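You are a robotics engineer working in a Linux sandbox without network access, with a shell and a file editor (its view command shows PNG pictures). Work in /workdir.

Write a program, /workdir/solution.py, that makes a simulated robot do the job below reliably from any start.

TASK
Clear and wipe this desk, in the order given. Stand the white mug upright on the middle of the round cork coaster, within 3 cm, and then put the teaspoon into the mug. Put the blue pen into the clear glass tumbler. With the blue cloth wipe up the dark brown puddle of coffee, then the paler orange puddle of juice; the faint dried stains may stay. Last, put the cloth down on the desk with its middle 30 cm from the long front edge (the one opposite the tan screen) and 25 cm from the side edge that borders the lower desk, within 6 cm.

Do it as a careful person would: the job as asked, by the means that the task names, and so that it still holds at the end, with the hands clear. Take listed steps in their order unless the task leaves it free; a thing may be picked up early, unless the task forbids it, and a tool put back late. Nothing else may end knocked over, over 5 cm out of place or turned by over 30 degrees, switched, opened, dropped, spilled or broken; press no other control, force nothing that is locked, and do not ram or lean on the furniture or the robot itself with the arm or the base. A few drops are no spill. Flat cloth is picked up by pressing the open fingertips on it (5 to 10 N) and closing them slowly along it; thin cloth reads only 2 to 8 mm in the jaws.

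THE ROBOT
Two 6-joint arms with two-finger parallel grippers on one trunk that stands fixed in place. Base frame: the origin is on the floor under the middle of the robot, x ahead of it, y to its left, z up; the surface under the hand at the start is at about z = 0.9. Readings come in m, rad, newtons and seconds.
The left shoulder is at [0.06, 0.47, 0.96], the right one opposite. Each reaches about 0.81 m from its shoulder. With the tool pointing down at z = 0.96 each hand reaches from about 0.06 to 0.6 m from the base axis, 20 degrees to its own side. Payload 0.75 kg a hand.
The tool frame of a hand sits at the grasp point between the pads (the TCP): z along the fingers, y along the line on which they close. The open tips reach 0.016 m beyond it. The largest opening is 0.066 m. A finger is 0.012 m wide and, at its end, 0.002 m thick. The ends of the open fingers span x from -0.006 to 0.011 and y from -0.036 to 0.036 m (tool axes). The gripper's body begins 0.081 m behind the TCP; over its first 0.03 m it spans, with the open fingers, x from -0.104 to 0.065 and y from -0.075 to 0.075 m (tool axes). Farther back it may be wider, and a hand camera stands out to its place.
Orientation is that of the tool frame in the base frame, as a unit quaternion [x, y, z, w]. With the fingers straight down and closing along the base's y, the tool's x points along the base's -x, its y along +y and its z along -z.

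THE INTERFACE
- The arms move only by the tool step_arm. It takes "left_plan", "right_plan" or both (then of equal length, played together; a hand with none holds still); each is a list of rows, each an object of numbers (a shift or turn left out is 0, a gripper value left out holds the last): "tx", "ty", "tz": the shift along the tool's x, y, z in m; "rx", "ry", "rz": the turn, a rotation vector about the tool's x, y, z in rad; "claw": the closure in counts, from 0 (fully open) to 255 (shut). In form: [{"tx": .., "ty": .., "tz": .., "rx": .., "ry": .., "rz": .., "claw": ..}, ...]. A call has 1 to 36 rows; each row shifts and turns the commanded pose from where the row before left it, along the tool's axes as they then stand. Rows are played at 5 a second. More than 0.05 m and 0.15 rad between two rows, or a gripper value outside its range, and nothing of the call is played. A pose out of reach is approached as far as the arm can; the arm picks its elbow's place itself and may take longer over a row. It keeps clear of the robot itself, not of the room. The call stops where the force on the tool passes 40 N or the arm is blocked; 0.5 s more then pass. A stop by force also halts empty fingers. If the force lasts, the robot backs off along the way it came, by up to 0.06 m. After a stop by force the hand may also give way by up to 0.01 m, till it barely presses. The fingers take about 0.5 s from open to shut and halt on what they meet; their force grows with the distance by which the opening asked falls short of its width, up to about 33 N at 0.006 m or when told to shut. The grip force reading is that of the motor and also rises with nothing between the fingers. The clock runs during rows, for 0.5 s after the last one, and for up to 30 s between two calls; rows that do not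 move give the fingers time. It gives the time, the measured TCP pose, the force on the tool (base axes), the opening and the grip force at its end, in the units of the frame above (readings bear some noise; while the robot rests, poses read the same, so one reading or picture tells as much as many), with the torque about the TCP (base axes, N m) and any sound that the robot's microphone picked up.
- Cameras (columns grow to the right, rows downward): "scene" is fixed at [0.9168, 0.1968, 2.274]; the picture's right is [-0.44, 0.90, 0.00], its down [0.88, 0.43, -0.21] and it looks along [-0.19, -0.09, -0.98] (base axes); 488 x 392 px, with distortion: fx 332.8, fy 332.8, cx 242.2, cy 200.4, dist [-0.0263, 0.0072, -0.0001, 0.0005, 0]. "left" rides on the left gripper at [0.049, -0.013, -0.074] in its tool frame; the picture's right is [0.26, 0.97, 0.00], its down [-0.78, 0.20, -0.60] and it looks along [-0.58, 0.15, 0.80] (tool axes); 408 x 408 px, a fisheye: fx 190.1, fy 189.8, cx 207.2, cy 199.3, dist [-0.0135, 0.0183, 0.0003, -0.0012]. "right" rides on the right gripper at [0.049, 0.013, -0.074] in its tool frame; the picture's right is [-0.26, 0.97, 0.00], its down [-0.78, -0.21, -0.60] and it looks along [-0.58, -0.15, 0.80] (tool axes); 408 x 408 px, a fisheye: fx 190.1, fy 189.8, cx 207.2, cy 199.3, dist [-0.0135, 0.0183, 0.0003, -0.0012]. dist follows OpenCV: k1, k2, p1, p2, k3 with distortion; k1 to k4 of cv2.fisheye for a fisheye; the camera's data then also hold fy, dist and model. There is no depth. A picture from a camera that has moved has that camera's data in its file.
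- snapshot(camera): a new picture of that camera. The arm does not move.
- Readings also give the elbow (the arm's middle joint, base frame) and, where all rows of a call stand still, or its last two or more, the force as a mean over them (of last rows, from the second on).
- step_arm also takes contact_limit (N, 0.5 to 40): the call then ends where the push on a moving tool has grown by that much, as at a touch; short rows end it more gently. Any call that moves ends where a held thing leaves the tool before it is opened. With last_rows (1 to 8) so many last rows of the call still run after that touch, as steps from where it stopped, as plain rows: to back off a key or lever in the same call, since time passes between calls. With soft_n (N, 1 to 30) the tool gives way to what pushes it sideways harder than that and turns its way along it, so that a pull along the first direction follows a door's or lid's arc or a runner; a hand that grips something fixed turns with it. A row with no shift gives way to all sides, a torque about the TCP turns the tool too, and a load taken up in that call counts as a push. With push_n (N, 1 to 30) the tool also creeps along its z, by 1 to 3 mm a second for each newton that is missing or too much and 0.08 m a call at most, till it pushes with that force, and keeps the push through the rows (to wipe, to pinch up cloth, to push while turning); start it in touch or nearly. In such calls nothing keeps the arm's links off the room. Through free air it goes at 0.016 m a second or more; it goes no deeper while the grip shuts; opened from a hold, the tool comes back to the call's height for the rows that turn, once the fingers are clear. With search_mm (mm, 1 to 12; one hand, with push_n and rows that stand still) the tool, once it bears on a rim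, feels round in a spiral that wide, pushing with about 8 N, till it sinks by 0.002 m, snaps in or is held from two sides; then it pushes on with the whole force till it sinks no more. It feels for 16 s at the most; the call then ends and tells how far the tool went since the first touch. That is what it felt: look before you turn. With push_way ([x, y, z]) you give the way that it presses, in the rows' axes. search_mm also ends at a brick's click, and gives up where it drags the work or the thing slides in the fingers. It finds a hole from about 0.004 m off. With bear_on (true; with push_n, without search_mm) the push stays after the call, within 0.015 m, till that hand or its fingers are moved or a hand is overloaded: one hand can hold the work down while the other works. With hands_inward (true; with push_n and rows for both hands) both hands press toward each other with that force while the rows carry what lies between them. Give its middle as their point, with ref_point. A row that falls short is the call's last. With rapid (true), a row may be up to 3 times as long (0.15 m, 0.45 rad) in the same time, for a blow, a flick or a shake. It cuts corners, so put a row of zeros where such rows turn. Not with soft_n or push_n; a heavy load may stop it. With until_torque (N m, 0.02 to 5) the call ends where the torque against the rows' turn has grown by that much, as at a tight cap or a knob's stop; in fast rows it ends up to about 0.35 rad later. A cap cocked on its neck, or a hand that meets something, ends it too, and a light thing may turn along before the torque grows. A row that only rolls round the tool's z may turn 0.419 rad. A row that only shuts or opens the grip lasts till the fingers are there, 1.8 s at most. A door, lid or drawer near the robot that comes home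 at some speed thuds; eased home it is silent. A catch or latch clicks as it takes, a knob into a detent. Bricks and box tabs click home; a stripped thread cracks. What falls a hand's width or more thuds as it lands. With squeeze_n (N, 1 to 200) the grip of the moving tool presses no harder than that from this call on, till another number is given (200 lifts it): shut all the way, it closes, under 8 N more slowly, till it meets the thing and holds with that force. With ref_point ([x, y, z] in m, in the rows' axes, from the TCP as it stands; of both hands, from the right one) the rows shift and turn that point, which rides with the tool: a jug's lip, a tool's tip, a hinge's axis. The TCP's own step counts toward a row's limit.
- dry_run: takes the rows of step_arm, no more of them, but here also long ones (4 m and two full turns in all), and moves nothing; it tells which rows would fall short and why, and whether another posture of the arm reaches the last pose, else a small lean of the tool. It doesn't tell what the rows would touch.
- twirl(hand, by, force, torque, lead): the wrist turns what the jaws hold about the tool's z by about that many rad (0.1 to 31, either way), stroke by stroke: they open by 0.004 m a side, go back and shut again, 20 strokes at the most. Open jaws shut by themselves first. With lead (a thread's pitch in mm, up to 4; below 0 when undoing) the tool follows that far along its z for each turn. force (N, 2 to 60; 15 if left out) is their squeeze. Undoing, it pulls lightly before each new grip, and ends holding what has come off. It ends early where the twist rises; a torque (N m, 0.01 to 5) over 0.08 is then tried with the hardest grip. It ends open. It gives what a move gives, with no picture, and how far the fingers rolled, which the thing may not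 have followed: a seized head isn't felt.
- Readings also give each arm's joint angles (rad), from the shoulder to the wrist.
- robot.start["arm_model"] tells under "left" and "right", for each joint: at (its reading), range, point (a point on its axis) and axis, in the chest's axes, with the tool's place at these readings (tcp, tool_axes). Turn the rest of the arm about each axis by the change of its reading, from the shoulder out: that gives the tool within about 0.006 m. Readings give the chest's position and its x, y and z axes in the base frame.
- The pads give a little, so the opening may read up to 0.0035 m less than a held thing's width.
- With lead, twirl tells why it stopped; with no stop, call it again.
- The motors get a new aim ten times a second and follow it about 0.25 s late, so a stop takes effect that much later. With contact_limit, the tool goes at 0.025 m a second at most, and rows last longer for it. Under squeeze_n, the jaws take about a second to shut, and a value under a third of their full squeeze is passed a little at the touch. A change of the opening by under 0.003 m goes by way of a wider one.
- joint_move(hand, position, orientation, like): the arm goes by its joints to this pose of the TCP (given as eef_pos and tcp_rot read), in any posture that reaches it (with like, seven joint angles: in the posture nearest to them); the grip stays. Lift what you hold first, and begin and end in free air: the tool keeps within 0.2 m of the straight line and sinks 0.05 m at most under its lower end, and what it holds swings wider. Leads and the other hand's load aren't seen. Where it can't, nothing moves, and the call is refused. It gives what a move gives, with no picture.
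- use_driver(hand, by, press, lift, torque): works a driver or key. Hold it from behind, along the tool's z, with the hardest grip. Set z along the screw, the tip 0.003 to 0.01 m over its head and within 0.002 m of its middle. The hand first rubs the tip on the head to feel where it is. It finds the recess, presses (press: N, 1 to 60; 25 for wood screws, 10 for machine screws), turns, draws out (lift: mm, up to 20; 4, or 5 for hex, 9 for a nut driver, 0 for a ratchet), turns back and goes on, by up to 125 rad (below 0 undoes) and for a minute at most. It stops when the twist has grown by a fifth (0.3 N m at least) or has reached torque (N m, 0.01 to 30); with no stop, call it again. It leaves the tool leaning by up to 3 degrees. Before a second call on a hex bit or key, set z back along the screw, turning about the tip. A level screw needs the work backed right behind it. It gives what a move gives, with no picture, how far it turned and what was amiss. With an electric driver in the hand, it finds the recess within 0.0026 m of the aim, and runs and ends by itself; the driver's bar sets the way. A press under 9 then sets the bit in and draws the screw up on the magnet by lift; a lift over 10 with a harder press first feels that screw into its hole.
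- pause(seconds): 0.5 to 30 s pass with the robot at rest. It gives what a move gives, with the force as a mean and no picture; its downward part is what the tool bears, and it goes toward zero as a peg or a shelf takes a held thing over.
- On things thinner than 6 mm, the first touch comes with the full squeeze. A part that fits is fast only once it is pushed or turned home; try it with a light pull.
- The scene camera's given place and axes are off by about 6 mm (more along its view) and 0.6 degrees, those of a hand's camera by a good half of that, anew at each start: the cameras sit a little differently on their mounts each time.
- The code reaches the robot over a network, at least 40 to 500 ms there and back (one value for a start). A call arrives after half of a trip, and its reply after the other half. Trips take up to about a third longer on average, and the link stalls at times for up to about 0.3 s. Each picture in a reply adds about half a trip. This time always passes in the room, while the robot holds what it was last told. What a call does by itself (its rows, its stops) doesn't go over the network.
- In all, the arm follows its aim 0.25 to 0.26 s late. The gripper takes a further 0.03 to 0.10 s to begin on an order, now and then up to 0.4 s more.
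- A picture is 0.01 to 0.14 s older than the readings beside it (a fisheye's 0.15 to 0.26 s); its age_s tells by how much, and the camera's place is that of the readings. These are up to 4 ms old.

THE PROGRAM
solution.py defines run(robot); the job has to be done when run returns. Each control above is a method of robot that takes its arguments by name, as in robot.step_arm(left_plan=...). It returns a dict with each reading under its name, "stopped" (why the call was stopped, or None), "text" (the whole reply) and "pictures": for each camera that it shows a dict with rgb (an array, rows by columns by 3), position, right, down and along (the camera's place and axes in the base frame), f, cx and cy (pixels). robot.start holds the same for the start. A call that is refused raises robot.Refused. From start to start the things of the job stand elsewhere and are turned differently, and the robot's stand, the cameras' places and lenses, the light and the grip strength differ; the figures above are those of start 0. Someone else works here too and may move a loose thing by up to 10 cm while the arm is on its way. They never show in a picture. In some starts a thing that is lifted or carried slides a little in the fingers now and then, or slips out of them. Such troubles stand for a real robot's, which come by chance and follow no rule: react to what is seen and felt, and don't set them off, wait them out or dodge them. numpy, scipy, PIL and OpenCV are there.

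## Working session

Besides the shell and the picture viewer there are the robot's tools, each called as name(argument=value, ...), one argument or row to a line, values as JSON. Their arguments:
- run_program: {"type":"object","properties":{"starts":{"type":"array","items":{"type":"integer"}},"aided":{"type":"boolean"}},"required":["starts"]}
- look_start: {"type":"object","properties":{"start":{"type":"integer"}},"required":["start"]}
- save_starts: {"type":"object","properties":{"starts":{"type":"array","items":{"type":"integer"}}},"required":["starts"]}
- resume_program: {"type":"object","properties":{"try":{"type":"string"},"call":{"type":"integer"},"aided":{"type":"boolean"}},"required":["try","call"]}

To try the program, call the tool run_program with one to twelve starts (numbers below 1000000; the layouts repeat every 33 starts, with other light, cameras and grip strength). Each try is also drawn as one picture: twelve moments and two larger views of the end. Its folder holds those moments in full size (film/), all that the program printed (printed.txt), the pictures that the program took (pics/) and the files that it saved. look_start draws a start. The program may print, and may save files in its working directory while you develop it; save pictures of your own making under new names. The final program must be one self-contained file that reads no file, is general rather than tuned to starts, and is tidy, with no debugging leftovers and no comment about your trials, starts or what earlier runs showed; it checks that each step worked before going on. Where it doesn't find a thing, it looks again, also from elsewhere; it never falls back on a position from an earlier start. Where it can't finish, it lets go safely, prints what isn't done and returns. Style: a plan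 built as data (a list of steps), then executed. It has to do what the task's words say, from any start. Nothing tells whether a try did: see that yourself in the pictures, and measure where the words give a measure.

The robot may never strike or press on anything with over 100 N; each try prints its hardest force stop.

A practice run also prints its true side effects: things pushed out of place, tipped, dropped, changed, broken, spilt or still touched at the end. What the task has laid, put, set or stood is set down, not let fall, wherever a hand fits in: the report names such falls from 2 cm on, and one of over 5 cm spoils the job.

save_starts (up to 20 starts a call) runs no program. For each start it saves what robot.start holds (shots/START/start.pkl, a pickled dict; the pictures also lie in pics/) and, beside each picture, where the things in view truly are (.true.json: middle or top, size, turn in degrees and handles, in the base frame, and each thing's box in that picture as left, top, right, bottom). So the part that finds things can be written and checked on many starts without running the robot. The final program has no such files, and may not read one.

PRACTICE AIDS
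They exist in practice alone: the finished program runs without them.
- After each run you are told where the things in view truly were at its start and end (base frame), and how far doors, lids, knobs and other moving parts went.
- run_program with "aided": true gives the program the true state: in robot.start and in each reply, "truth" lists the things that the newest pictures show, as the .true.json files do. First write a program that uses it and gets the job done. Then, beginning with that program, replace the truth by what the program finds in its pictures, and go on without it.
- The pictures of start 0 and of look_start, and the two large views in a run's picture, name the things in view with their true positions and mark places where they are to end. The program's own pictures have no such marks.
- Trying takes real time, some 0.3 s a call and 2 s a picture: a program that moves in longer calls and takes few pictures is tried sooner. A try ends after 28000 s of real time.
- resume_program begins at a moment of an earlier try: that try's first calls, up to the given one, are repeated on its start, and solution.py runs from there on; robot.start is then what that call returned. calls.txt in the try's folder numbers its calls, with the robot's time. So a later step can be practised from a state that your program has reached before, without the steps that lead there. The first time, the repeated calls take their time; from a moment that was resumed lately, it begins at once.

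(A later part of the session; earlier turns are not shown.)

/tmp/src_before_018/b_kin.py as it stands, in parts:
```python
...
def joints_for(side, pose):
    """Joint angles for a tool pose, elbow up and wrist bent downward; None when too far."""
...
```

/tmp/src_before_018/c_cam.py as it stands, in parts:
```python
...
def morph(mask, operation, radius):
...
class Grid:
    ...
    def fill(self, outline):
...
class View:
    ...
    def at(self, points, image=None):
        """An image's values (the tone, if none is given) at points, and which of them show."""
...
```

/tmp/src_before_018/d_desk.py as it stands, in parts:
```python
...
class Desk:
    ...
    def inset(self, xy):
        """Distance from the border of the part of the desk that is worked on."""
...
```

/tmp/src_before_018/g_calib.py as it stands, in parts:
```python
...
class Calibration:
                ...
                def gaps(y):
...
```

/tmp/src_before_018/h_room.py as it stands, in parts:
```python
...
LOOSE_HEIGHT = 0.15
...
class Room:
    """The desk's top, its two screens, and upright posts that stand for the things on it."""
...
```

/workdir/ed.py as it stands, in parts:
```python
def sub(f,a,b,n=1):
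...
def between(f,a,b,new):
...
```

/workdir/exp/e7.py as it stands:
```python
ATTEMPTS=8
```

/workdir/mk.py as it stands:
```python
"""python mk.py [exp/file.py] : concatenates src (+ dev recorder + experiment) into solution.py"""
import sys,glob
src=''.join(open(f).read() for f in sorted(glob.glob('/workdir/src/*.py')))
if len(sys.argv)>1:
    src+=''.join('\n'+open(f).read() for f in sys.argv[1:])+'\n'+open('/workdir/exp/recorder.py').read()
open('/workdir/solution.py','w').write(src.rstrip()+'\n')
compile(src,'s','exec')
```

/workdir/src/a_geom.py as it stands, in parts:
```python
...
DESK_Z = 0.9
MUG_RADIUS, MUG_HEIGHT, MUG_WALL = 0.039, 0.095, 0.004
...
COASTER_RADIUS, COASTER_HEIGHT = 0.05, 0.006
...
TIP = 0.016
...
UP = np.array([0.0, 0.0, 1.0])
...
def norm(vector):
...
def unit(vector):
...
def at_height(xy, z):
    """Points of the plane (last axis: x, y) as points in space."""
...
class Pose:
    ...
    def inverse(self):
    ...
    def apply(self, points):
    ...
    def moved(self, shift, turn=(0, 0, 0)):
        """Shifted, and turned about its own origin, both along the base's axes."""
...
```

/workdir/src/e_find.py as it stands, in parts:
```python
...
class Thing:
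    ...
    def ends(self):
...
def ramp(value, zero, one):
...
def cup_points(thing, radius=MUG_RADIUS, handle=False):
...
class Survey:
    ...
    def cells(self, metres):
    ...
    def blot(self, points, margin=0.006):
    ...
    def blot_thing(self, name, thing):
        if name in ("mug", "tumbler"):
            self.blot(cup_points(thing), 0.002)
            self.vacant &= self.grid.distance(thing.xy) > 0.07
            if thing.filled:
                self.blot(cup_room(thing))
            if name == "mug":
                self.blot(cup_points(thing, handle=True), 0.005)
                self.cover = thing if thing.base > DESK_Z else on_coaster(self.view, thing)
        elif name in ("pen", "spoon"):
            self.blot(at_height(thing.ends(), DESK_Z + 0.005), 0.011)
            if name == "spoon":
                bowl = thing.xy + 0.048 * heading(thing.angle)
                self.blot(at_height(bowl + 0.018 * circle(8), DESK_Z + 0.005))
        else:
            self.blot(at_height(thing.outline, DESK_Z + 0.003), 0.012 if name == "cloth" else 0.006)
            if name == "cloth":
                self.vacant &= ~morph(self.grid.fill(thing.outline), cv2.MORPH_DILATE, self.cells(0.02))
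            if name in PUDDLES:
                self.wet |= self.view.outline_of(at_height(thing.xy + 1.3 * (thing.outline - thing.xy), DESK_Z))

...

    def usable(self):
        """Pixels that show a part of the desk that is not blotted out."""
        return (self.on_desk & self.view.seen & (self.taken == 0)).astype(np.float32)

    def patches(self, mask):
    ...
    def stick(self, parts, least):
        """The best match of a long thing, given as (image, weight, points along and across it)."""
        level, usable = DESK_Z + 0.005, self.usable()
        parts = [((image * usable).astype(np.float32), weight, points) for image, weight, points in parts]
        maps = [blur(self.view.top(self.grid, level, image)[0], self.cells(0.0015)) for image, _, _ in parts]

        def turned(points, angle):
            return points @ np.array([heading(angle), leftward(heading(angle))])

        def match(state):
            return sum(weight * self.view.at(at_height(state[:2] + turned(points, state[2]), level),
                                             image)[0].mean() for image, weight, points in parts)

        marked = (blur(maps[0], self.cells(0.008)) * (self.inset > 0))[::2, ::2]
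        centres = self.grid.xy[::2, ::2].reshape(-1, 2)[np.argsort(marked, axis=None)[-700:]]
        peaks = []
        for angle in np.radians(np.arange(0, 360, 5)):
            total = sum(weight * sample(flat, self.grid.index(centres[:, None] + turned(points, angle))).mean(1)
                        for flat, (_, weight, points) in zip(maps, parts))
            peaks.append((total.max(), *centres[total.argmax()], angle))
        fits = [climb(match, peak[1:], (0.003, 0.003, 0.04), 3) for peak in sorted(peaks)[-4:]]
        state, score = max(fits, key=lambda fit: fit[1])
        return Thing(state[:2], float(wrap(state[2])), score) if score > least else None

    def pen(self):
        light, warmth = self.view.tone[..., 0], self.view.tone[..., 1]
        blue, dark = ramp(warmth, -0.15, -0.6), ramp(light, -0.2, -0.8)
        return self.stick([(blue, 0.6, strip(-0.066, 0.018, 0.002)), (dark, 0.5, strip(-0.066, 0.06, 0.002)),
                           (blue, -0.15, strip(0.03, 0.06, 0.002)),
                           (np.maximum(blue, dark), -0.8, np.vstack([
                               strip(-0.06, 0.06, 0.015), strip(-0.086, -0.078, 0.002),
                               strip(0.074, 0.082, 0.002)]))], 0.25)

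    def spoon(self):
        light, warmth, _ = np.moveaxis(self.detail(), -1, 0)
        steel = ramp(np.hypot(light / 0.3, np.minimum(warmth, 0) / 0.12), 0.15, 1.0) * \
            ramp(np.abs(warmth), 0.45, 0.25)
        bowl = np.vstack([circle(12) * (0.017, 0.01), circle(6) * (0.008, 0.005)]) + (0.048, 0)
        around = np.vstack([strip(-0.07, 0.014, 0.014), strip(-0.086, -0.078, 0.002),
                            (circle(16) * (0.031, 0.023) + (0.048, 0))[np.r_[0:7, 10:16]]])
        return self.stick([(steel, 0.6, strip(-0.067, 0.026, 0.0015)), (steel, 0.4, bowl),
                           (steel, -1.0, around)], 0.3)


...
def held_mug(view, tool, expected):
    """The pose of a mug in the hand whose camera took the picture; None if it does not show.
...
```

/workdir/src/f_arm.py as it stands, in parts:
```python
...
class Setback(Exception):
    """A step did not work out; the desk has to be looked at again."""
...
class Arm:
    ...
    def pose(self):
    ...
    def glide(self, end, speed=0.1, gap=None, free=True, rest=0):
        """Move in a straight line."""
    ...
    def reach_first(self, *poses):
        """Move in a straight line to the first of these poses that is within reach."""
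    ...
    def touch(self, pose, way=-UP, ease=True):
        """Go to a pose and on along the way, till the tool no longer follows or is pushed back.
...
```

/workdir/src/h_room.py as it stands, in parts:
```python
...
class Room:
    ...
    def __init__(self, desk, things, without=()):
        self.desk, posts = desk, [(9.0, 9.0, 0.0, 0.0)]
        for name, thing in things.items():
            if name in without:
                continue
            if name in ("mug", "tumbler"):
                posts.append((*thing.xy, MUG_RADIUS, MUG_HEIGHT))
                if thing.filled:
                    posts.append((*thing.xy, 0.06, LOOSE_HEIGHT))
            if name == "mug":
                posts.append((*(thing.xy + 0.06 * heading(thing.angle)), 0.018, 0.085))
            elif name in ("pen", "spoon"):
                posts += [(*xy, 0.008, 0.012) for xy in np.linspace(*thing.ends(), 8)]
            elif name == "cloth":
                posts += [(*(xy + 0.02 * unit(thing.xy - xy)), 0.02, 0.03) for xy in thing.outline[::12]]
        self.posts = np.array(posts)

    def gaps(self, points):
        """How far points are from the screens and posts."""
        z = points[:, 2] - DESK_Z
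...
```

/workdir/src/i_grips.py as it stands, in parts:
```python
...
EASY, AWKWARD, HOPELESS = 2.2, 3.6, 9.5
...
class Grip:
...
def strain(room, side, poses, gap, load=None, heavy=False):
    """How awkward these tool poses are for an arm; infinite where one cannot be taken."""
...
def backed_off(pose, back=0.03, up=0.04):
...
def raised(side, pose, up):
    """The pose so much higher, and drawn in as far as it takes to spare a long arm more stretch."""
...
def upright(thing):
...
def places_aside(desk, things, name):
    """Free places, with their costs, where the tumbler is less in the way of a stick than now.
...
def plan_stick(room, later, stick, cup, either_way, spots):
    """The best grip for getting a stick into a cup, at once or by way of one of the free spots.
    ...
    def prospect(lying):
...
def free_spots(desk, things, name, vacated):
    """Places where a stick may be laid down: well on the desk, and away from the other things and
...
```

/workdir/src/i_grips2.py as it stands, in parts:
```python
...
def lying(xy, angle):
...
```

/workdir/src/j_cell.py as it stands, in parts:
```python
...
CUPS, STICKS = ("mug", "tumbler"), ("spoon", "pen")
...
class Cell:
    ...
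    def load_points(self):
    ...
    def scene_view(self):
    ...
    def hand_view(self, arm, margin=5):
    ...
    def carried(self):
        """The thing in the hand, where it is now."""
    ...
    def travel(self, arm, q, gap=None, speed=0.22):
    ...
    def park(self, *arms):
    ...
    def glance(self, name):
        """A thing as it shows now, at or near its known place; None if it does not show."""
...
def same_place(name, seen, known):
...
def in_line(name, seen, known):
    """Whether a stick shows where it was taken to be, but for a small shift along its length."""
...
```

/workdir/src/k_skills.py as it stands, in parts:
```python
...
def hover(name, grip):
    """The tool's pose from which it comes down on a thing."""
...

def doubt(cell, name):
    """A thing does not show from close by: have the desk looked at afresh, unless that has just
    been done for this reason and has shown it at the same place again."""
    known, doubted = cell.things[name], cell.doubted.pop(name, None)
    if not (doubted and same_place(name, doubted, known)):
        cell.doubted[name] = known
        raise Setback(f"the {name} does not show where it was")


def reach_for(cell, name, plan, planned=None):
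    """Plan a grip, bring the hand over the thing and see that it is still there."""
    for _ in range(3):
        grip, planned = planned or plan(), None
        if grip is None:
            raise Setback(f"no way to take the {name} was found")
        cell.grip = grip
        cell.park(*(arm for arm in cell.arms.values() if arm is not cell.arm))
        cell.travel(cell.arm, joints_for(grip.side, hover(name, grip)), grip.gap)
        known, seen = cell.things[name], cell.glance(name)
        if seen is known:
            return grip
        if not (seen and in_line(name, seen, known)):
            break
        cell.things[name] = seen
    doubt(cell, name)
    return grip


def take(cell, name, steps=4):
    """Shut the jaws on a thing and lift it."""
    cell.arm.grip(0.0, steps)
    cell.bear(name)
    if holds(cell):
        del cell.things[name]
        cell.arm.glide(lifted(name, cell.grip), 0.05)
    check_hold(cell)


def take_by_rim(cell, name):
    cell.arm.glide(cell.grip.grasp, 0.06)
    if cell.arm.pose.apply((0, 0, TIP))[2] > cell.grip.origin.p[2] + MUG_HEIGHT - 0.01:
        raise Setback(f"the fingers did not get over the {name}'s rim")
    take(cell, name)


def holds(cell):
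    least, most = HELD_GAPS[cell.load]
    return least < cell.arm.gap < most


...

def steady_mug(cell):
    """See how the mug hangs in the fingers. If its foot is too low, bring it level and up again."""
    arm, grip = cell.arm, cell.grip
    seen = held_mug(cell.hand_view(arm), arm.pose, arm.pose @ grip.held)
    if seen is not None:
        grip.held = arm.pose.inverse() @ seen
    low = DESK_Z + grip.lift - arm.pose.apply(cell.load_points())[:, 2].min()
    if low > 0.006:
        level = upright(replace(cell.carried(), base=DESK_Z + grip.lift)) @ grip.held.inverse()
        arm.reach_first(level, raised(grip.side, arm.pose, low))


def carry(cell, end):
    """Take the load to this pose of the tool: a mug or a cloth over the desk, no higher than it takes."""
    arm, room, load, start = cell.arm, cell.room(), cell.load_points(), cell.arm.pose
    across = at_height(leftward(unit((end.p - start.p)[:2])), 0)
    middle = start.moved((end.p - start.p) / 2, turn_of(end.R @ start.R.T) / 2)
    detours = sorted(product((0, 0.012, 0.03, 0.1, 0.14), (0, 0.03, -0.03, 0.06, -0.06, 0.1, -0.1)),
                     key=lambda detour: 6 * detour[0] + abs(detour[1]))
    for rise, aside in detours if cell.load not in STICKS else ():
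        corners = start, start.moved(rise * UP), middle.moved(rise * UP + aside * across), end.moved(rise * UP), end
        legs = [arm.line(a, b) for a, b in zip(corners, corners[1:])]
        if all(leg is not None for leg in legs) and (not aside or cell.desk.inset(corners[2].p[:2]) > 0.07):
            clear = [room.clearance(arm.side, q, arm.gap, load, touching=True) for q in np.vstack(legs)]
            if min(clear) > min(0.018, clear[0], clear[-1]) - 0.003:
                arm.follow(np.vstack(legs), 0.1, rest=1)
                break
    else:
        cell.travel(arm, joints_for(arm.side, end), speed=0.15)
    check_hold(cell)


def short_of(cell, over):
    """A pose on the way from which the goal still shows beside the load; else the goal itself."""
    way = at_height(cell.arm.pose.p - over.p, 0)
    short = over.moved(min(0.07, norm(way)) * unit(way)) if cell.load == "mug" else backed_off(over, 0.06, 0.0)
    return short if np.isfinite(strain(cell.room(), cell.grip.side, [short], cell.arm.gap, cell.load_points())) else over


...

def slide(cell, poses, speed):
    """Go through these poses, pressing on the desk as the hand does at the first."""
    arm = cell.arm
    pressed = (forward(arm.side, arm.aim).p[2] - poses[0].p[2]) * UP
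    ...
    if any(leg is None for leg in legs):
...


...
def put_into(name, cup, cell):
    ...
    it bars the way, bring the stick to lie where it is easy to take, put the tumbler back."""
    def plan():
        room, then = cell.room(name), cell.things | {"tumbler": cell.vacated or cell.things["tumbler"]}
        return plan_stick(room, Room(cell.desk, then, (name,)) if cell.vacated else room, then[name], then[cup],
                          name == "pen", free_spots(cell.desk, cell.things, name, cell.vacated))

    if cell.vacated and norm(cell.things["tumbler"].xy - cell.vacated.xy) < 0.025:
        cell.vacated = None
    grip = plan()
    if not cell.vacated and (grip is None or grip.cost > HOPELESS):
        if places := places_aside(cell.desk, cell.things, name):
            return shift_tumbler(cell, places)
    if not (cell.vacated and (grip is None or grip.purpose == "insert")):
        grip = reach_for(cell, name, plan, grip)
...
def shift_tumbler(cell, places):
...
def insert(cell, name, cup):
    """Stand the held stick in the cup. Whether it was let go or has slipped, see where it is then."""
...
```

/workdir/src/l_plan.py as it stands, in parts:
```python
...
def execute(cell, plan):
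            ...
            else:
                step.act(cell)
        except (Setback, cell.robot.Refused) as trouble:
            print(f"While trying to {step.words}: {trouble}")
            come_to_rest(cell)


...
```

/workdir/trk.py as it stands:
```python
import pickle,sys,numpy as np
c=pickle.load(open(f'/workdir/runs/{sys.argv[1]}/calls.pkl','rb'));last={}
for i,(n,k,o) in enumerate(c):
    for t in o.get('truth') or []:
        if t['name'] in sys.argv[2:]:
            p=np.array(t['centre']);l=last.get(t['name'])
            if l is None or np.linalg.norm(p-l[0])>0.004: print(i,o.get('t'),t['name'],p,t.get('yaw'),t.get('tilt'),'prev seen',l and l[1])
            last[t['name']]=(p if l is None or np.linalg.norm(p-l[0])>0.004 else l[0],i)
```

```bash
cd /workdir && for r in 018_start53 019_start54 019_start65 018_start47 018_start50; do echo == $r; grep -B5 -E "PRINT While" runs/$r/log.txt | cut -c1-210 | grep -v "^MAP" | head -36; done
```

```text
== 018_start53
PLAN mug insert right cost 1.85 tilt 56 [ 1.02  0.23  1.83 -1.21  0.65  1.61] -> [ 0.61  0.76  0.92  0.31  0.52 -0.62] cpu 1.3
  #34 t79.4 w135 stand_mug/reach_for/travel right p [ 0.402 -0.1    1.042] err [ 0  0 -2] F [0.3 1.6 6.4] gap 0.0401
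   GLANCE hand ['mug'] {'mug': (array([3, 3]), np.float64(0.23), 0.0)} true [-2  4]
  #36 t82.3 w141 stand_mug/glide right p [ 0.427 -0.093  0.995] err [1 0 7] F [-1.1  2.4 10.4] gap 0.0401
PRINT While trying to stand the mug on the coaster: the fingers did not get over the mug's rim
--
  #114 t238.5 w426 put_into/lower/touch/glide left p [0.476 0.057 0.915] err [0 0 3] F [ 4.3 -3.7 11.6] gap 0.0394
  #115 t239.5 w429 put_into/lower/touch/glide left p [0.477 0.057 0.915] err [ 0 -1  5] F [ 4.8 -3.1 13.7] gap 0.0394
  #117 t243.1 w435 put_into/take left grip (0.0, 4) p [0.472 0.053 0.915] gap 0.0105
  #118 t245.8 w441 put_into/take/glide left p [0.469 0.071 0.981] err [ 1  4 -4] F [ -1.6   1.2 -10.3] gap 0.0002
       held pen off [ -6   1 -61] {'centre': [0.494, 0.035, 0.906], 'yaw': -52.0, 'tilt': 72, 'foot_top_z': [0.899, 0.913]}
PRINT While trying to put the pen into the tumbler: the pen is not in the hand
--
  #128 t268.2 w482 put_into/lower/glide left p [0.469 0.062 0.926] err [-1  1 -4] F [ 3.4 -3.7  6.8] gap 0.0399
  #129 t270.0 w484 put_into/lower/touch/glide left p [0.469 0.061 0.917] err [-1 -1  0] F [ 4.3 -3.5  6.8] gap 0.0399
  #130 t271.0 w485 put_into/lower/touch/glide left p [0.469 0.061 0.915] err [-1 -1  0] F [ 6.4 -5.2 10.5] gap 0.0399
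  #131 t271.9 w487 put_into/lower/touch/glide left p [0.468 0.061 0.914] err [-1 -1  2] F [ 13.9 -12.6  17. ] gap 0.0399
  #133 t275.2 w491 put_into/take left grip (0.0, 4) p [0.467 0.059 0.915] gap 0.0
PRINT While trying to put the pen into the tumbler: the pen is not in the hand
== 019_start54
PLAN mug insert right cost 1.80 tilt 56 [ 0.58  0.73  0.96  0.21  0.48 -0.26] -> [ 0.57  0.8   0.85  0.2   0.53 -0.49] cpu 0.1
  #59 t125.8 w243 stand_mug/reach_for/travel right p [ 0.625 -0.082  1.043] err [ 3  0 -7] F [-18.9 -10.5  -2.5] gap 0.0398
   GLANCE hand ['mug'] {} true [ 3 -5]
   GLANCE scene ['mug'] {'mug': (array([1, 1]), np.float64(0.31), -0.61)} true [ 3 -5]
  #62 t129.9 w251 stand_mug/take_by_rim/glide right p [ 0.642 -0.066  1.001] err [1 1 7] F [-17.4  -9.8   4.3] gap 0.0398
PRINT While trying to stand the mug on the coaster: the fingers did not get over the mug's rim
--
PLAN mug insert right cost 1.80 tilt 56 [ 0.58  0.73  0.97  0.21  0.48 -0.25] -> [ 0.58  0.8   0.85  0.2   0.53 -0.49] cpu 0.1
  #68 t146.4 w276 stand_mug/reach_for/travel right p [ 0.621 -0.082  1.044] err [ 0  0 -7] F [-17.4 -10.9  -2.1] gap 0.0398
   GLANCE hand ['mug'] {} true [ 3 -5]
   GLANCE scene ['mug'] {'mug': (array([1, 1]), np.float64(0.37), -0.61)} true [ 3 -5]
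  #71 t150.3 w283 stand_mug/take_by_rim/glide right p [ 0.641 -0.064  1.001] err [0 1 7] F [-13.7  -8.8   6.3] gap 0.0398
PRINT While trying to stand the mug on the coaster: the fingers did not get over the mug's rim
--
  #121 t264.9 w458 put_into/lower/glide left p [0.582 0.179 0.926] err [-1  1 -4] F [ 4.7 -1.7  6.9] gap 0.0403
  #122 t266.8 w461 put_into/lower/touch/glide left p [0.583 0.179 0.917] err [ 0  0 -1] F [ 5.2 -1.   6.5] gap 0.0403
  #123 t267.9 w463 put_into/lower/touch/glide left p [0.584 0.179 0.917] err [1 0 2] F [ 6.6 -1.7 11.9] gap 0.0403
  #124 t269.1 w464 put_into/lower/touch/glide left p [0.583 0.179 0.917] err [0 0 4] F [10.  -4.2 15.4] gap 0.0403
  #126 t272.6 w470 put_into/take left grip (0.0, 4) p [0.583 0.179 0.917] gap 0.0
PRINT While trying to put the pen into the tumbler: the pen is not in the hand
== 019_start65
  #116 t247.5 w454 put_into/lower/glide left p [0.505 0.055 0.926] err [4 2 0] F [-7.4  8.4  2. ] gap 0.0581
  #117 t249.3 w456 put_into/lower/touch/glide left p [0.506 0.055 0.917] err [5 2 4] F [ 1.4 -1.5  5.9] gap 0.0581
  #118 t250.4 w458 put_into/lower/touch/glide left p [0.507 0.055 0.915] err [5 2 4] F [ 2.3 -2.2  5.9] gap 0.0581
  #119 t251.4 w459 put_into/lower/touch/glide left p [0.507 0.055 0.914] err [5 2 6] F [ 1.3 -2.6  8.1] gap 0.0581
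  #121 t254.7 w463 put_into/take left grip (0.0, 4) p [0.51  0.059 0.914] gap 0.0003
PRINT While trying to put the pen into the tumbler: the pen is not in the hand
== 018_start47
PLAN mug insert right cost 0.88 tilt 41 [ 0.78  0.45  1.35  0.01  0.62 -0.01] -> [ 0.52  0.68  0.94  0.24  0.84 -0.5 ] cpu 0.3
  #34 t79.7 w134 stand_mug/reach_for/travel right p [ 0.473 -0.056  1.045] err [-5  1 -1] F [-11.3 -12.6  -4.4] gap 0.04
   GLANCE hand ['mug'] {'mug': (array([48, 71]), np.float64(0.31), -0.44)} true [48 70]
   GLANCE scene ['mug'] {'mug': (array([50, 67]), np.float64(0.63), -0.79)} true [48 70]
PRINT While trying to stand the mug on the coaster: the mug does not show where it was
== 018_start50
PLAN mug insert right cost 0.27 tilt 25 [ 1.04  0.43  1.29 -0.13  1.    0.3 ] -> [ 0.7   0.5   1.15  0.04  1.05 -0.14] cpu 0.4
  #34 t81.0 w134 stand_mug/reach_for/travel right p [ 0.351 -0.01   1.047] err [ 1 -1 -3] F [ -9.1 -15.5  -4.8] gap 0.0402
   GLANCE hand ['mug'] {'mug': (array([-56, -54]), np.float64(0.57), 2.27)} true [-64 -67]
   GLANCE scene ['mug'] {'mug': (array([-63, -67]), np.float64(0.32), -0.79)} true [-64 -67]
PRINT While trying to stand the mug on the coaster: the mug does not show where it was
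```

```bash
cd /workdir && python trk.py 019_start54 pen; grep -E "PLAN.* pen|GLANCE.*pen|take .*grip" runs/019_start54/log.txt | cut -c1-200; python trk.py 019_start65 pen;  grep -E "PLAN.* pen|GLANCE.*pen|take .*grip" runs/019_start65/log.txt | cut -c1-200; python trk.py 018_start53 pen;  grep -E "PLAN.* pen|GLANCE.*pen|take .*grip" runs/018_start53/log.txt | cut -c1-200
```

```text
0 0.0 pen [0.62  0.144 0.905] -43.0 0 prev seen None
121 264.9 pen [0.589 0.097 0.905] -37.0 0 prev seen 120
140 303.3 pen [0.577 0.105 0.969] -35.0 1 prev seen 139
141 311.4 pen [0.663 0.324 1.109] 167.0 90 prev seen 140
145 316.5 pen [0.7   0.286 1.082] 172.0 90 prev seen 144
148 321.5 pen [0.697 0.283 0.988] -136.0 90 prev seen 147
149 323.5 pen [0.699 0.284 0.983] -152.0 90 prev seen 148
152 328.1 pen [0.715 0.287 0.968] -176.0 60 prev seen 151
  #37 t84.8 w150 stand_mug/take_by_rim/take right grip (0.0, 4) p [0.438 0.017 0.994] gap 0.0105
  #84 t178.1 w325 put_into/take left grip (0.0, 4) p [0.483 0.11  0.916] gap 0.0068
  #102 t219.7 w385 put_into/take right grip (0.0, 4) p [0.43  0.047 0.917] gap 0.0079
PLANNED pen insert left cost 0.75 tilt 25 [ 0.47  0.63  1.17  0.14  0.92 -0.32] -> [ 0.48  0.58  1.22 -1.17  0.75 -1.7 ]
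   GLANCE hand ['pen'] {'pen': (array([ 2, -2]), np.float32(0.93), -0.76)} true [ 2 -3]
  #126 t272.6 w470 put_into/take left grip (0.0, 4) p [0.583 0.179 0.917] gap 0.0
PLANNED pen insert left cost 0.70 tilt 25 [ 0.61  0.59  1.24  0.01  0.88 -0.02] -> [0.07 0.58 1.22 1.17 0.75 1.7 ]
   GLANCE hand ['pen'] {'pen': (array([ 8, -2]), np.float32(0.9), -0.64)} true [ 6 -7]
  #139 t300.6 w512 put_into/take left grip (0.0, 4) p [0.544 0.13  0.917] gap 0.0111
  #163 t355.5 w755 wipe/hold_cloth/take right grip (0.0, 10) p [ 0.444 -0.246  0.927] gap 0.0162
0 0.0 pen [0.526 0.014 0.905] -49.0 0 prev seen None
85 176.9 pen [0.532 0.019 0.906] -50.0 73 prev seen 84
121 254.7 pen [ 0.585 -0.024  0.906] 177.0 144 prev seen 120
134 284.4 pen [ 0.585 -0.029  0.906] 169.0 143 prev seen 133
135 287.0 pen [ 0.566 -0.025  0.964] 168.0 143 prev seen 134
136 295.1 pen [0.545 0.136 1.11 ] 72.0 94 prev seen 135
139 299.2 pen [0.588 0.123 1.083] 80.0 93 prev seen 138
142 304.0 pen [0.59  0.126 0.983] 59.0 93 prev seen 141
145 309.3 pen [0.609 0.13  0.969] 26.0 128 prev seen 144
  #37 t85.1 w160 stand_mug/take_by_rim/take right grip (0.0, 4) p [ 0.343 -0.12   0.978] gap 0.0034
  #65 t133.0 w260 put_into/take left grip (0.0, 4) p [0.437 0.001 0.917] gap 0.007
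  #83 t172.2 w330 put_into/take right grip (0.0, 4) p [ 0.385 -0.022  0.921] gap 0.0078
  #97 t202.2 w380 put_into/take right grip (0.0, 4) p [0.397 0.001 0.923] gap 0.0079
PLANNED pen insert left cost 1.98 tilt 38 [ 0.86  0.59  1.34 -0.5   0.67 -2.33] -> [ 0.56  0.23  1.61 -0.    0.39  0.  ]
   GLANCE hand ['pen'] {'pen': (array([ 3, -2]), np.float32(0.78), -0.83)} true [-9  5]
  #121 t254.7 w463 put_into/take left grip (0.0, 4) p [0.51  0.059 0.914] gap 0.0003
PLANNED pen insert left cost 1.20 tilt 38 [ 0.9   0.93  0.69 -0.41  0.98  0.71] -> [0.47 0.46 1.29 0.54 0.6  2.44]
   GLANCE hand ['pen'] {'pen': (array([ 3, -3]), np.float32(0.81), 3.06)} true [-1 -2]
  #134 t284.4 w503 put_into/take left grip (0.0, 4) p [ 0.537 -0.019  0.917] gap 0.0074
  #156 t336.2 w743 wipe/hold_cloth/take right grip (0.0, 10) p [ 0.345 -0.362  0.927] gap 0.0162
  #188 t421.8 w2157 lay_cloth/hold_cloth/take right grip (0.0, 10) p [ 0.415 -0.34   0.931] gap 0.0148
0 0.0 pen [0.505 0.023 0.905] -51.0 0 prev seen None
117 243.1 pen [0.5   0.017 0.905] -51.0 11 prev seen 116
118 245.8 pen [0.494 0.035 0.906] -52.0 72 prev seen 117
128 268.2 pen [0.557 0.01  0.906] -51.0 72 prev seen 127
147 306.1 pen [0.568 0.019 0.906] -34.0 88 prev seen 146
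148 308.6 pen [0.551 0.031 0.965] -35.0 88 prev seen 147
149 316.6 pen [0.559 0.154 1.123] 38.0 95 prev seen 148
150 318.0 pen [0.56  0.152 1.118] -20.0 90 prev seen 149
152 321.1 pen [0.601 0.127 1.082] -39.0 90 prev seen 151
154 325.0 pen [0.603 0.129 0.991] -11.0 90 prev seen 153
155 326.9 pen [0.604 0.128 0.983] 9.0 91 prev seen 154
158 331.9 pen [0.582 0.129 0.977] -6.0 104 prev seen 157
  #45 t104.0 w172 stand_mug/take right grip (0.0, 4) p [ 0.431 -0.095  0.993] gap 0.0123
  #73 t153.3 w270 put_into/take left grip (0.0, 4) p [0.414 0.051 0.917] gap 0.0086
  #91 t191.3 w333 put_into/take right grip (0.0, 4) p [ 0.398 -0.06   0.92 ] gap 0.0082
PLAN pen insert left cost 0.73 tilt 25 [ 0.76  0.57  1.27  0.07  0.87 -0.15] -> [0.35 0.53 1.31 1.21 0.74 1.65] cpu 0.5
   GLANCE hand ['pen'] {'pen': (array([ 2, -3]), np.float32(0.94), -0.9)} true [-2  2]
  #117 t243.1 w435 put_into/take left grip (0.0, 4) p [0.472 0.053 0.915] gap 0.0105
PLAN pen insert left cost 0.67 tilt 12 [ 0.77  0.65  1.09  0.03  1.19 -0.13] -> [ 0.86  0.71  1.14 -1.47  1.1  -1.36] cpu 0.5
   GLANCE hand ['pen'] {'pen': (array([  6, -12]), np.float32(0.85), -0.9)} true [ 2 -4]
PLAN pen insert left cost 0.69 tilt 12 [ 0.77  0.7   0.99  0.03  1.24 -0.13] -> [ 0.86  0.71  1.14 -1.47  1.1  -1.36] cpu 0.6
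   GLANCE hand ['pen'] {'pen': (array([-2,  3]), np.float32(0.87), -0.9)} true [-4  8]
  #133 t275.2 w491 put_into/take left grip (0.0, 4) p [0.467 0.059 0.915] gap 0.0
PLAN pen insert left cost 1.18 tilt 38 [ 0.77  0.59  1.33 -0.18  0.57 -2.87] -> [ 0.56  0.45  1.28 -0.    0.51  0.  ] cpu 0.4
   GLANCE hand ['pen'] {'pen': (array([ 6, -8]), np.float32(0.83), -0.87)} true [0 0]
  #147 t306.1 w540 put_into/take left grip (0.0, 4) p [0.52  0.05  0.911] gap 0.0088
  #169 t354.9 w748 wipe/hold_cloth/take right grip (0.0, 10) p [ 0.373 -0.319  0.926] gap 0.0151
```

```bash
cd /workdir && grep -nE "stand_mug|held mug|GLANCE" runs/019_start44/log.txt | cut -c1-215 | head -32; python trk.py 019_start44 coaster
```

```text
27:  #34 t73.5 w138 stand_mug/reach_for/travel right p [ 0.332 -0.012  1.049] err [ 0 -2  0] F [ -7.2 -16.7  -6.1] gap 0.0398
28:   GLANCE hand ['mug'] {'mug': (array([1, 1]), np.float64(0.44), -0.61)} true [ 4 -1]
29:  #36 t76.2 w143 stand_mug/take_by_rim/glide right p [0.341 0.001 0.986] err [1 2 4] F [1.1 2.4 5.4] gap 0.0398
30:  #37 t78.6 w147 stand_mug/take_by_rim/take right grip (0.0, 4) p [0.341 0.002 0.981] gap 0.0061
31:  #38 t79.7 w150 stand_mug/take_by_rim/take/glide right p [ 0.34  -0.002  0.998] err [-1  0 -2] F [  1.9   0.8 -12. ] gap 0.0053
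32:       held mug off [10  0  8] {'centre': [0.386, -0.044, 0.971], 'yaw': -38.0, 'tilt': 6, 'foot_top_z': [0.918, 1.025]}
33:  #40 t82.9 w159 stand_mug/bring_to/carry right p [ 0.408 -0.046  0.996] err [-1  0  0] F [-14.4 -15.   -8.4] gap 0.0042
34:       held mug off [ 7  1 -6] {'centre': [0.45, -0.085, 0.958], 'yaw': -37.0, 'tilt': 4, 'foot_top_z': [0.906, 1.011]}
35:  #42 t84.9 w164 stand_mug/bring_to/carry/check_hold/steady_mug/reach_first right p [ 0.405 -0.04   0.999] err [-1  0  0] F [-13.8 -17.6  -8.3] gap 0.004
36:       held mug off [  4   0 -12] {'centre': [0.448, -0.079, 0.953], 'yaw': -34.0, 'tilt': 3, 'foot_top_z': [0.901, 1.004]}
37:   GLANCE hand ['coaster'] {'coaster': (array([3, 0]), np.float64(0.62), 0.0)} true [ 6 -5]
38:  #44 t87.5 w171 stand_mug/bring_to/carry right p [ 0.465 -0.081  1.001] err [-1  1  1] F [-16.3 -16.7  -7.9] gap 0.0037
39:       held mug off [  4   0 -13] {'centre': [0.505, -0.123, 0.953], 'yaw': -39.0, 'tilt': 3, 'foot_top_z': [0.902, 1.005]}
40:  #46 t89.5 w176 stand_mug/bring_to/carry/check_hold/steady_mug/reach_first right p [ 0.463 -0.075  1.008] err [-2  1  0] F [-15.9 -17.8  -9.8] gap 0.0037
41:       held mug off [ 5 -3 -2] {'centre': [0.503, -0.12, 0.963], 'yaw': -39.0, 'tilt': 1, 'foot_top_z': [0.914, 1.012]}
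42:   GLANCE hand ['coaster'] {'coaster': (array([ 56, -45]), np.float64(0.62), 0.0)} true [ 58 -50]
43:   GLANCE scene ['coaster'] {'coaster': (array([ 52, -44]), np.float64(0.52), 0.0)} true [ 58 -50]
44:  #50 t92.2 w187 stand_mug/bring_to/steady_mug/reach_first right p [ 0.463 -0.074  1.015] err [-1  0 -2] F [-15.5 -18.3 -11.8] gap 0.0037
45:       held mug off [ 5 -2 -3] {'centre': [0.502, -0.119, 0.971], 'yaw': -39.0, 'tilt': 2, 'foot_top_z': [0.921, 1.02]}
46:  #51 t94.5 w192 stand_mug/bring_to/carry right p [ 0.47  -0.082  1.017] err [1 0 0] F [-19.6 -16.9 -12. ] gap 0.0037
47:       held mug off [ 5 -2 -2] {'centre': [0.52, -0.116, 0.973], 'yaw': -22.0, 'tilt': 2, 'foot_top_z': [0.924, 1.022]}
48:   GLANCE hand ['coaster'] {'coaster': (array([-1,  0]), np.float64(0.7), 0.0)} true [ 2 -5]
49:  #54 t98.1 w201 stand_mug/bring_to/carry right p [ 0.509 -0.137  1.019] err [-1  1  0] F [ 9.8  7.  -5.7] gap 0.0037
50:       held mug off [ 5 -4  0] {'centre': [0.559, -0.172, 0.975], 'yaw': -24.0, 'tilt': 1, 'foot_top_z': [0.927, 1.024]}
51:   GLANCE hand ['coaster'] {'coaster': (array([-4,  0]), 0.86, 0.0)} true [ 2 -5]
52:  #57 t101.1 w212 stand_mug/lower/glide right p [ 0.51  -0.14   1.002] err [ 0 -2 -3] F [-6.7 -3.2 -1.7] gap 0.0037
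53:       held mug off [ 5 -2 -4] {'centre': [0.559, -0.174, 0.958], 'yaw': -21.0, 'tilt': 3, 'foot_top_z': [0.908, 1.009]}
54:  #58 t102.8 w217 stand_mug/lower/touch/glide right p [ 0.514 -0.138  0.998] err [3 1 5] F [14.9 10.8 15.5] gap 0.0037
55:       held mug off [ 6 -2 -4] {'centre': [0.565, -0.17, 0.954], 'yaw': -20.0, 'tilt': 2, 'foot_top_z': [0.905, 1.003]}
56:  #60 t106.1 w222 stand_mug/let_go right grip (0.04, 4) p [ 0.514 -0.138  0.989] gap 0.0397
57:  #61 t108.2 w225 stand_mug/let_go/withdraw/reach_first right p [ 0.51  -0.146  1.054] err [ 1 -1 -4] F [-21.4 -15.3 -12.4] gap 0.0397
58:  #62 t109.9 w228 stand_mug/let_go/withdraw/reach_first right p [ 0.505 -0.155  1.09 ] err [ 0  0 -2] F [-23.9 -14.5 -14.7] gap 0.0397
0 0.0 coaster [ 0.498 -0.119  0.903] -152.0 0 prev seen None
44 87.5 coaster [ 0.55  -0.164  0.903] -156.0 0 prev seen 43
58 102.8 coaster [ 0.554 -0.162  0.903] -156.0 0 prev seen 57
```

```bash
cd /workdir && cat > exp/p1.py <<'E'
import sys;sys.path.insert(0,'/workdir')
from ed import *
f='src/e_find.py'
sub(f,'''        else:
            self.blot(at_height(thing.outline, DESK_Z + 0.003), 0.012 if name == "cloth" else 0.006)
            if name == "cloth":
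                self.vacant &= ~morph(self.grid.fill(thing.outline), cv2.MORPH_DILATE, self.cells(0.02))
''','''        elif name == "cloth":
            self.blot(np.vstack([at_height(thing.outline, DESK_Z + z) for z in (0.0, 0.03)]), 0.012)
            self.vacant &= ~morph(self.grid.fill(thing.outline), cv2.MORPH_DILATE, self.cells(0.02))
        else:
            self.blot(at_height(thing.outline, DESK_Z + 0.003))
''')
sub(f,'''        level, usable = DESK_Z + 0.005, self.usable()
        parts = [((image * usable).astype(np.float32), weight, points) for image, weight, points in parts]
''','''        level = DESK_Z + 0.005
        parts = [(image.astype(np.float32), weight, points) for image, weight, points in parts]
''')
sub(f,'''        blue, dark = ramp(warmth, -0.15, -0.6), ramp(light, -0.2, -0.8)
''','''        blue = ramp(warmth, -0.15, -0.6) * self.usable(morph(self.on_desk, cv2.MORPH_DILATE, 4))
        dark = ramp(light, -0.2, -0.8) * np.maximum(self.usable(), blue)
''')
sub(f,'''            ramp(np.abs(warmth), 0.45, 0.25)
''','''            ramp(np.abs(warmth), 0.45, 0.25) * self.usable()
''')
sub(f,'''    def usable(self):
        """Pixels that show a part of the desk that is not blotted out."""
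        return (self.on_desk & self.view.seen & (self.taken == 0)).astype(np.float32)
''','''    def usable(self, region=None):
        """Pixels that show a part of the desk, or of another region, that is not blotted out."""
        return ((self.on_desk if region is None else region) & self.view.seen & (self.taken == 0)).astype(np.float32)
''')
f='src/i_grips.py'
sub(f,'''        if np.isfinite(cost) and room.desk.inset(np.array(lying.ends())).min() > 0.015 and \\
                room.gaps(at_height(np.linspace(*lying.ends(), 8), DESK_Z + 0.005)).min() > 0.012:
            cost = 0.5 * cost + slant ** 2 + prospect(lying)
''','''        inset = room.desk.inset(np.array(lying.ends())).min()
        if np.isfinite(cost) and inset > 0.018 and \\
                room.gaps(at_height(np.linspace(*lying.ends(), 8), DESK_Z + 0.005)).min() > 0.012:
            cost = 0.5 * cost + slant ** 2 + prospect(lying) + 1.5 * ramp(inset, 0.04, 0.018)
''')
f='src/k_skills.py'
between(f,'def doubt(','def take(','''def doubt(cell, name):
    """A thing does not show from close by: have the desk looked at afresh, unless that has been
    done for this reason in the present step and has shown it at the same place again."""
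    known, doubted = cell.things[name], cell.doubted.get(name)
    if not (doubted and same_place(name, doubted, known)):
        cell.doubted[name] = known
        raise Setback(f"the {name} does not show where it was")


def mind_cups(cell, cups):
    """See that these cups, which the hand has to pass, still stand where they were."""
    for name in cups:
        known, seen = cell.things[name], cell.glance(name)
        if seen is not known and (seen or cell.scene_view().at(cup_points(known))[1].all()):
            doubt(cell, name)


def reach_for(cell, name, plan, planned=None):
    """Plan a grip, bring the hand over the thing and see that it is still there. Near a cup the
    hand first stops high enough to clear it."""
    for _ in range(3):
        grip, planned = planned or plan(), None
        if grip is None:
            raise Setback(f"no way to take the {name} was found")
        cell.grip, over = grip, hover(name, grip)
        cell.park(*(arm for arm in cell.arms.values() if arm is not cell.arm))
        cups = [cup for cup in CUPS if cup != name and cup in cell.things and norm(cell.things[cup].xy - over.p[:2]) < 0.25]
        high = raised(grip.side, over, max(DESK_Z + LOOSE_HEIGHT - over.p[2], 0.0))
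        stops = [high] if cups and cell.arm.pose.p[2] > high.p[2] + 0.02 and \\
            np.isfinite(strain(cell.room(), grip.side, [high, over], grip.gap)) else []
        for stop in (*stops, over):
            cell.travel(cell.arm, joints_for(grip.side, stop), grip.gap)
            mind_cups(cell, cups)
        known, seen = cell.things[name], cell.glance(name)
        if seen is known:
            return grip
        if not (seen and in_line(name, seen, known)):
            break
        cell.things[name] = seen
    doubt(cell, name)
    return grip


''')
between(f,'def take_by_rim(','def holds(','''def take_by_rim(cell, name):
    arm, grip = cell.arm, cell.grip
    arm.glide(grip.grasp, 0.06)
    if 0.003 < norm(arm.pose.p - grip.grasp.p) < 0.012:
        arm.glide(grip.grasp, 0.03)
    if arm.pose.apply((0, 0, TIP))[2] > grip.origin.p[2] + MUG_HEIGHT - 0.01:
        raise Setback(f"the fingers did not get over the {name}'s rim")
    take(cell, name)


''')
between(f,'def steady_mug(','def carry(','''def steady_mug(cell):
    """See how the mug hangs in the fingers. While its foot is too low, bring it level and up again."""
    arm, grip = cell.arm, cell.grip
    for _ in range(4):
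        seen = held_mug(cell.hand_view(arm), arm.pose, arm.pose @ grip.held)
        if seen is not None:
            grip.held = arm.pose.inverse() @ seen
        low = DESK_Z + grip.lift - arm.pose.apply(cell.load_points())[:, 2].min()
        if low < 0.006:
            break
        level = upright(replace(cell.carried(), base=DESK_Z + grip.lift)) @ grip.held.inverse()
        arm.reach_first(level, raised(grip.side, arm.pose, low))


''')
between(f,'def short_of(','def slide(','''def short_of(cell, over, distance):
    """A pose so far short of the goal, which may show from there beside the load; else the goal itself."""
    way = at_height(cell.arm.pose.p - over.p, 0)
    short = over.moved(min(distance, norm(way)) * unit(way)) if cell.load == "mug" else backed_off(over, distance, 0.0)
    return short if np.isfinite(strain(cell.room(), cell.grip.side, [short], cell.arm.gap, cell.load_points())) else over


def bring_to(cell, name, plan):
    """Carry the load over the thing of that name, in short stages at the end and with a look after
    each, and again if it shows elsewhere. Gives the tool's poses over it and down at it."""
    def delivery():
        cost, poses = plan(cell.room(), cell.grip, cell.things[name])
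        if not np.isfinite(cost):
            raise Setback(f"the {cell.load}, as it is held, cannot be brought to the {name}")
        return poses

    for _ in range(4):
        known, seen = cell.things[name], None
        for distance in (0.1, 0.065, 0.033, 0.0) if cell.load == "mug" else (0.06, 0.0):
            carry(cell, short_of(cell, delivery()[0], distance))
            seen = cell.glance(name) or seen
            if seen and seen is not known:
                break
        if seen is None:
            doubt(cell, name)
        if seen is None or seen is known:
            return delivery()
        cell.things[name] = seen
        if cell.load == "mug" and abs(norm(seen.xy - cell.carried().xy) - MUG_RADIUS - COASTER_RADIUS) < 0.01:
            cell.grip.lift += 0.005
            steady_mug(cell)
    raise Setback(f"the {name} does not stay in its place")


def lower(cell, down, way=-UP, ease=True):
    """Bring the hand down till it or its load meets something."""
    cell.arm.glide(down.moved(-0.012 * way), 0.05)
    if (down.p - cell.arm.pose.p) @ way > 0.03:
        raise Setback("something is in the way of the hand")
    return cell.arm.touch(down, way, ease)


''')
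sub(f,'''    def plan():
        room, then = cell.room(name), cell.things | {"tumbler": cell.vacated or cell.things["tumbler"]}
        return plan_stick(room, Room(cell.desk, then, (name,)) if cell.vacated else room, then[name], then[cup],
                          name == "pen", free_spots(cell.desk, cell.things, name, cell.vacated))

''','''    def plan(*without):
        room, then = cell.room(name, *without), cell.things | {"tumbler": cell.vacated or cell.things["tumbler"]}
        return plan_stick(room, Room(cell.desk, then, (name,)) if cell.vacated or without else room, then[name],
                          then[cup], name == "pen", free_spots(cell.desk, cell.things, name, cell.vacated))

    def hopeless(grip):
        return grip is None or grip.cost > HOPELESS

''')
sub(f,'''    if not cell.vacated and (grip is None or grip.cost > HOPELESS):
        if places := places_aside(cell.desk, cell.things, name):
            return shift_tumbler(cell, places)
''','''    if not cell.vacated and hopeless(grip) and not hopeless(plan("tumbler")):
        if places := places_aside(cell.desk, cell.things, name):
            return shift_tumbler(cell, places)
''')
f='src/l_plan.py'
sub(f,'''                step.act(cell)
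''','''                step.act(cell)
                cell.doubted.clear()
''')
E
python exp/p1.py && python mk.py && python chk.py && python exp/t40.py && python exp/evalscene.py
```

```text
undefined set()
unused {'run'}
Thing(xy=array([0.6122, 0.1154]), angle=-2.3489280275926285, score=np.float32(0.52175504), outline=array([], shape=(0, 2), dtype=float64), area=0.0, base=0.9, filled=False) Thing(xy=array([0.616, 0.113]), angle=np.float64(-2.3736477827122884), score=0.905, outline=array([], shape=(0, 2), dtype=float64), area=0.0, base=0.9, filled=False)
Thing(xy=array([0.553 , 0.1346]), angle=-2.288928027592629, score=np.float32(0.5289297), outline=array([], shape=(0, 2), dtype=float64), area=0.0, base=0.9, filled=False) Thing(xy=array([0.557, 0.133]), angle=np.float64(-2.3387411976724017), score=0.905, outline=array([], shape=(0, 2), dtype=float64), area=0.0, base=0.9, filled=False)
{'pen': Thing(xy=array([0.5552, 0.1289]), angle=-2.3534609527920614, score=np.float32(0.62403774), outline=array([], shape=(0, 2), dtype=float64), area=0.0, base=0.9, filled=False)}
25 spoon [-17.   2.] 0 0.53
42 spoon [-33.  -1.] 7 0.49
124 spoon [-13.  -1.] 0 0.58
2.555718871951103
mug 80 med [ 0.93  0.51 -0.    0.4 ] std [2.56 2.29 2.87 0.12] minscore [0.14 0.17 0.19 0.23]
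pen 80 med [ 2.3   0.97 -0.01  0.6 ] std [3.11 1.6  0.58 0.11] minscore [0.33 0.36 0.39 0.39]
spoon 80 med [ 0.28 -0.4  -0.01  0.79] std [5.4  1.73 1.44 0.09] minscore [0.49 0.49 0.53 0.58]
tumbler 80 med [-0.24 -0.14  0.    0.72] std [2.05 2.18 0.   0.09] minscore [0.42 0.44 0.49 0.51]
cloth 80 med [-1.67 -0.39  0.    1.  ] std [8.43 5.04 0.   0.  ] minscore [1. 1. 1. 1.]
coffee 80 med [189.27 109.43  17.31   0.  ] std [3.5  2.19 2.39 0.  ] minscore [0. 0. 0. 0.]
juice 71 med [59.92 59.46 16.09  0.  ] std [5.07 3.27 3.55 0.  ] minscore [0. 0. 0. 0.]
FALSE mug 4 [(0.14, 2), (0.11, 13), (0.1, 60), (0.1, 54)]
FALSE tumbler 10 [(0.37, 10), (0.35, 44), (0.35, 34), (0.34, 19), (0.32, 98), (0.31, 108), (0.31, 43), (0.3, 11)]
FALSE spoon 2 [(0.45, 43), (0.42, 108)]
```

```bash
cd /workdir && python mk.py exp/common.py exp/e7.py
```

```text
(no output)
```

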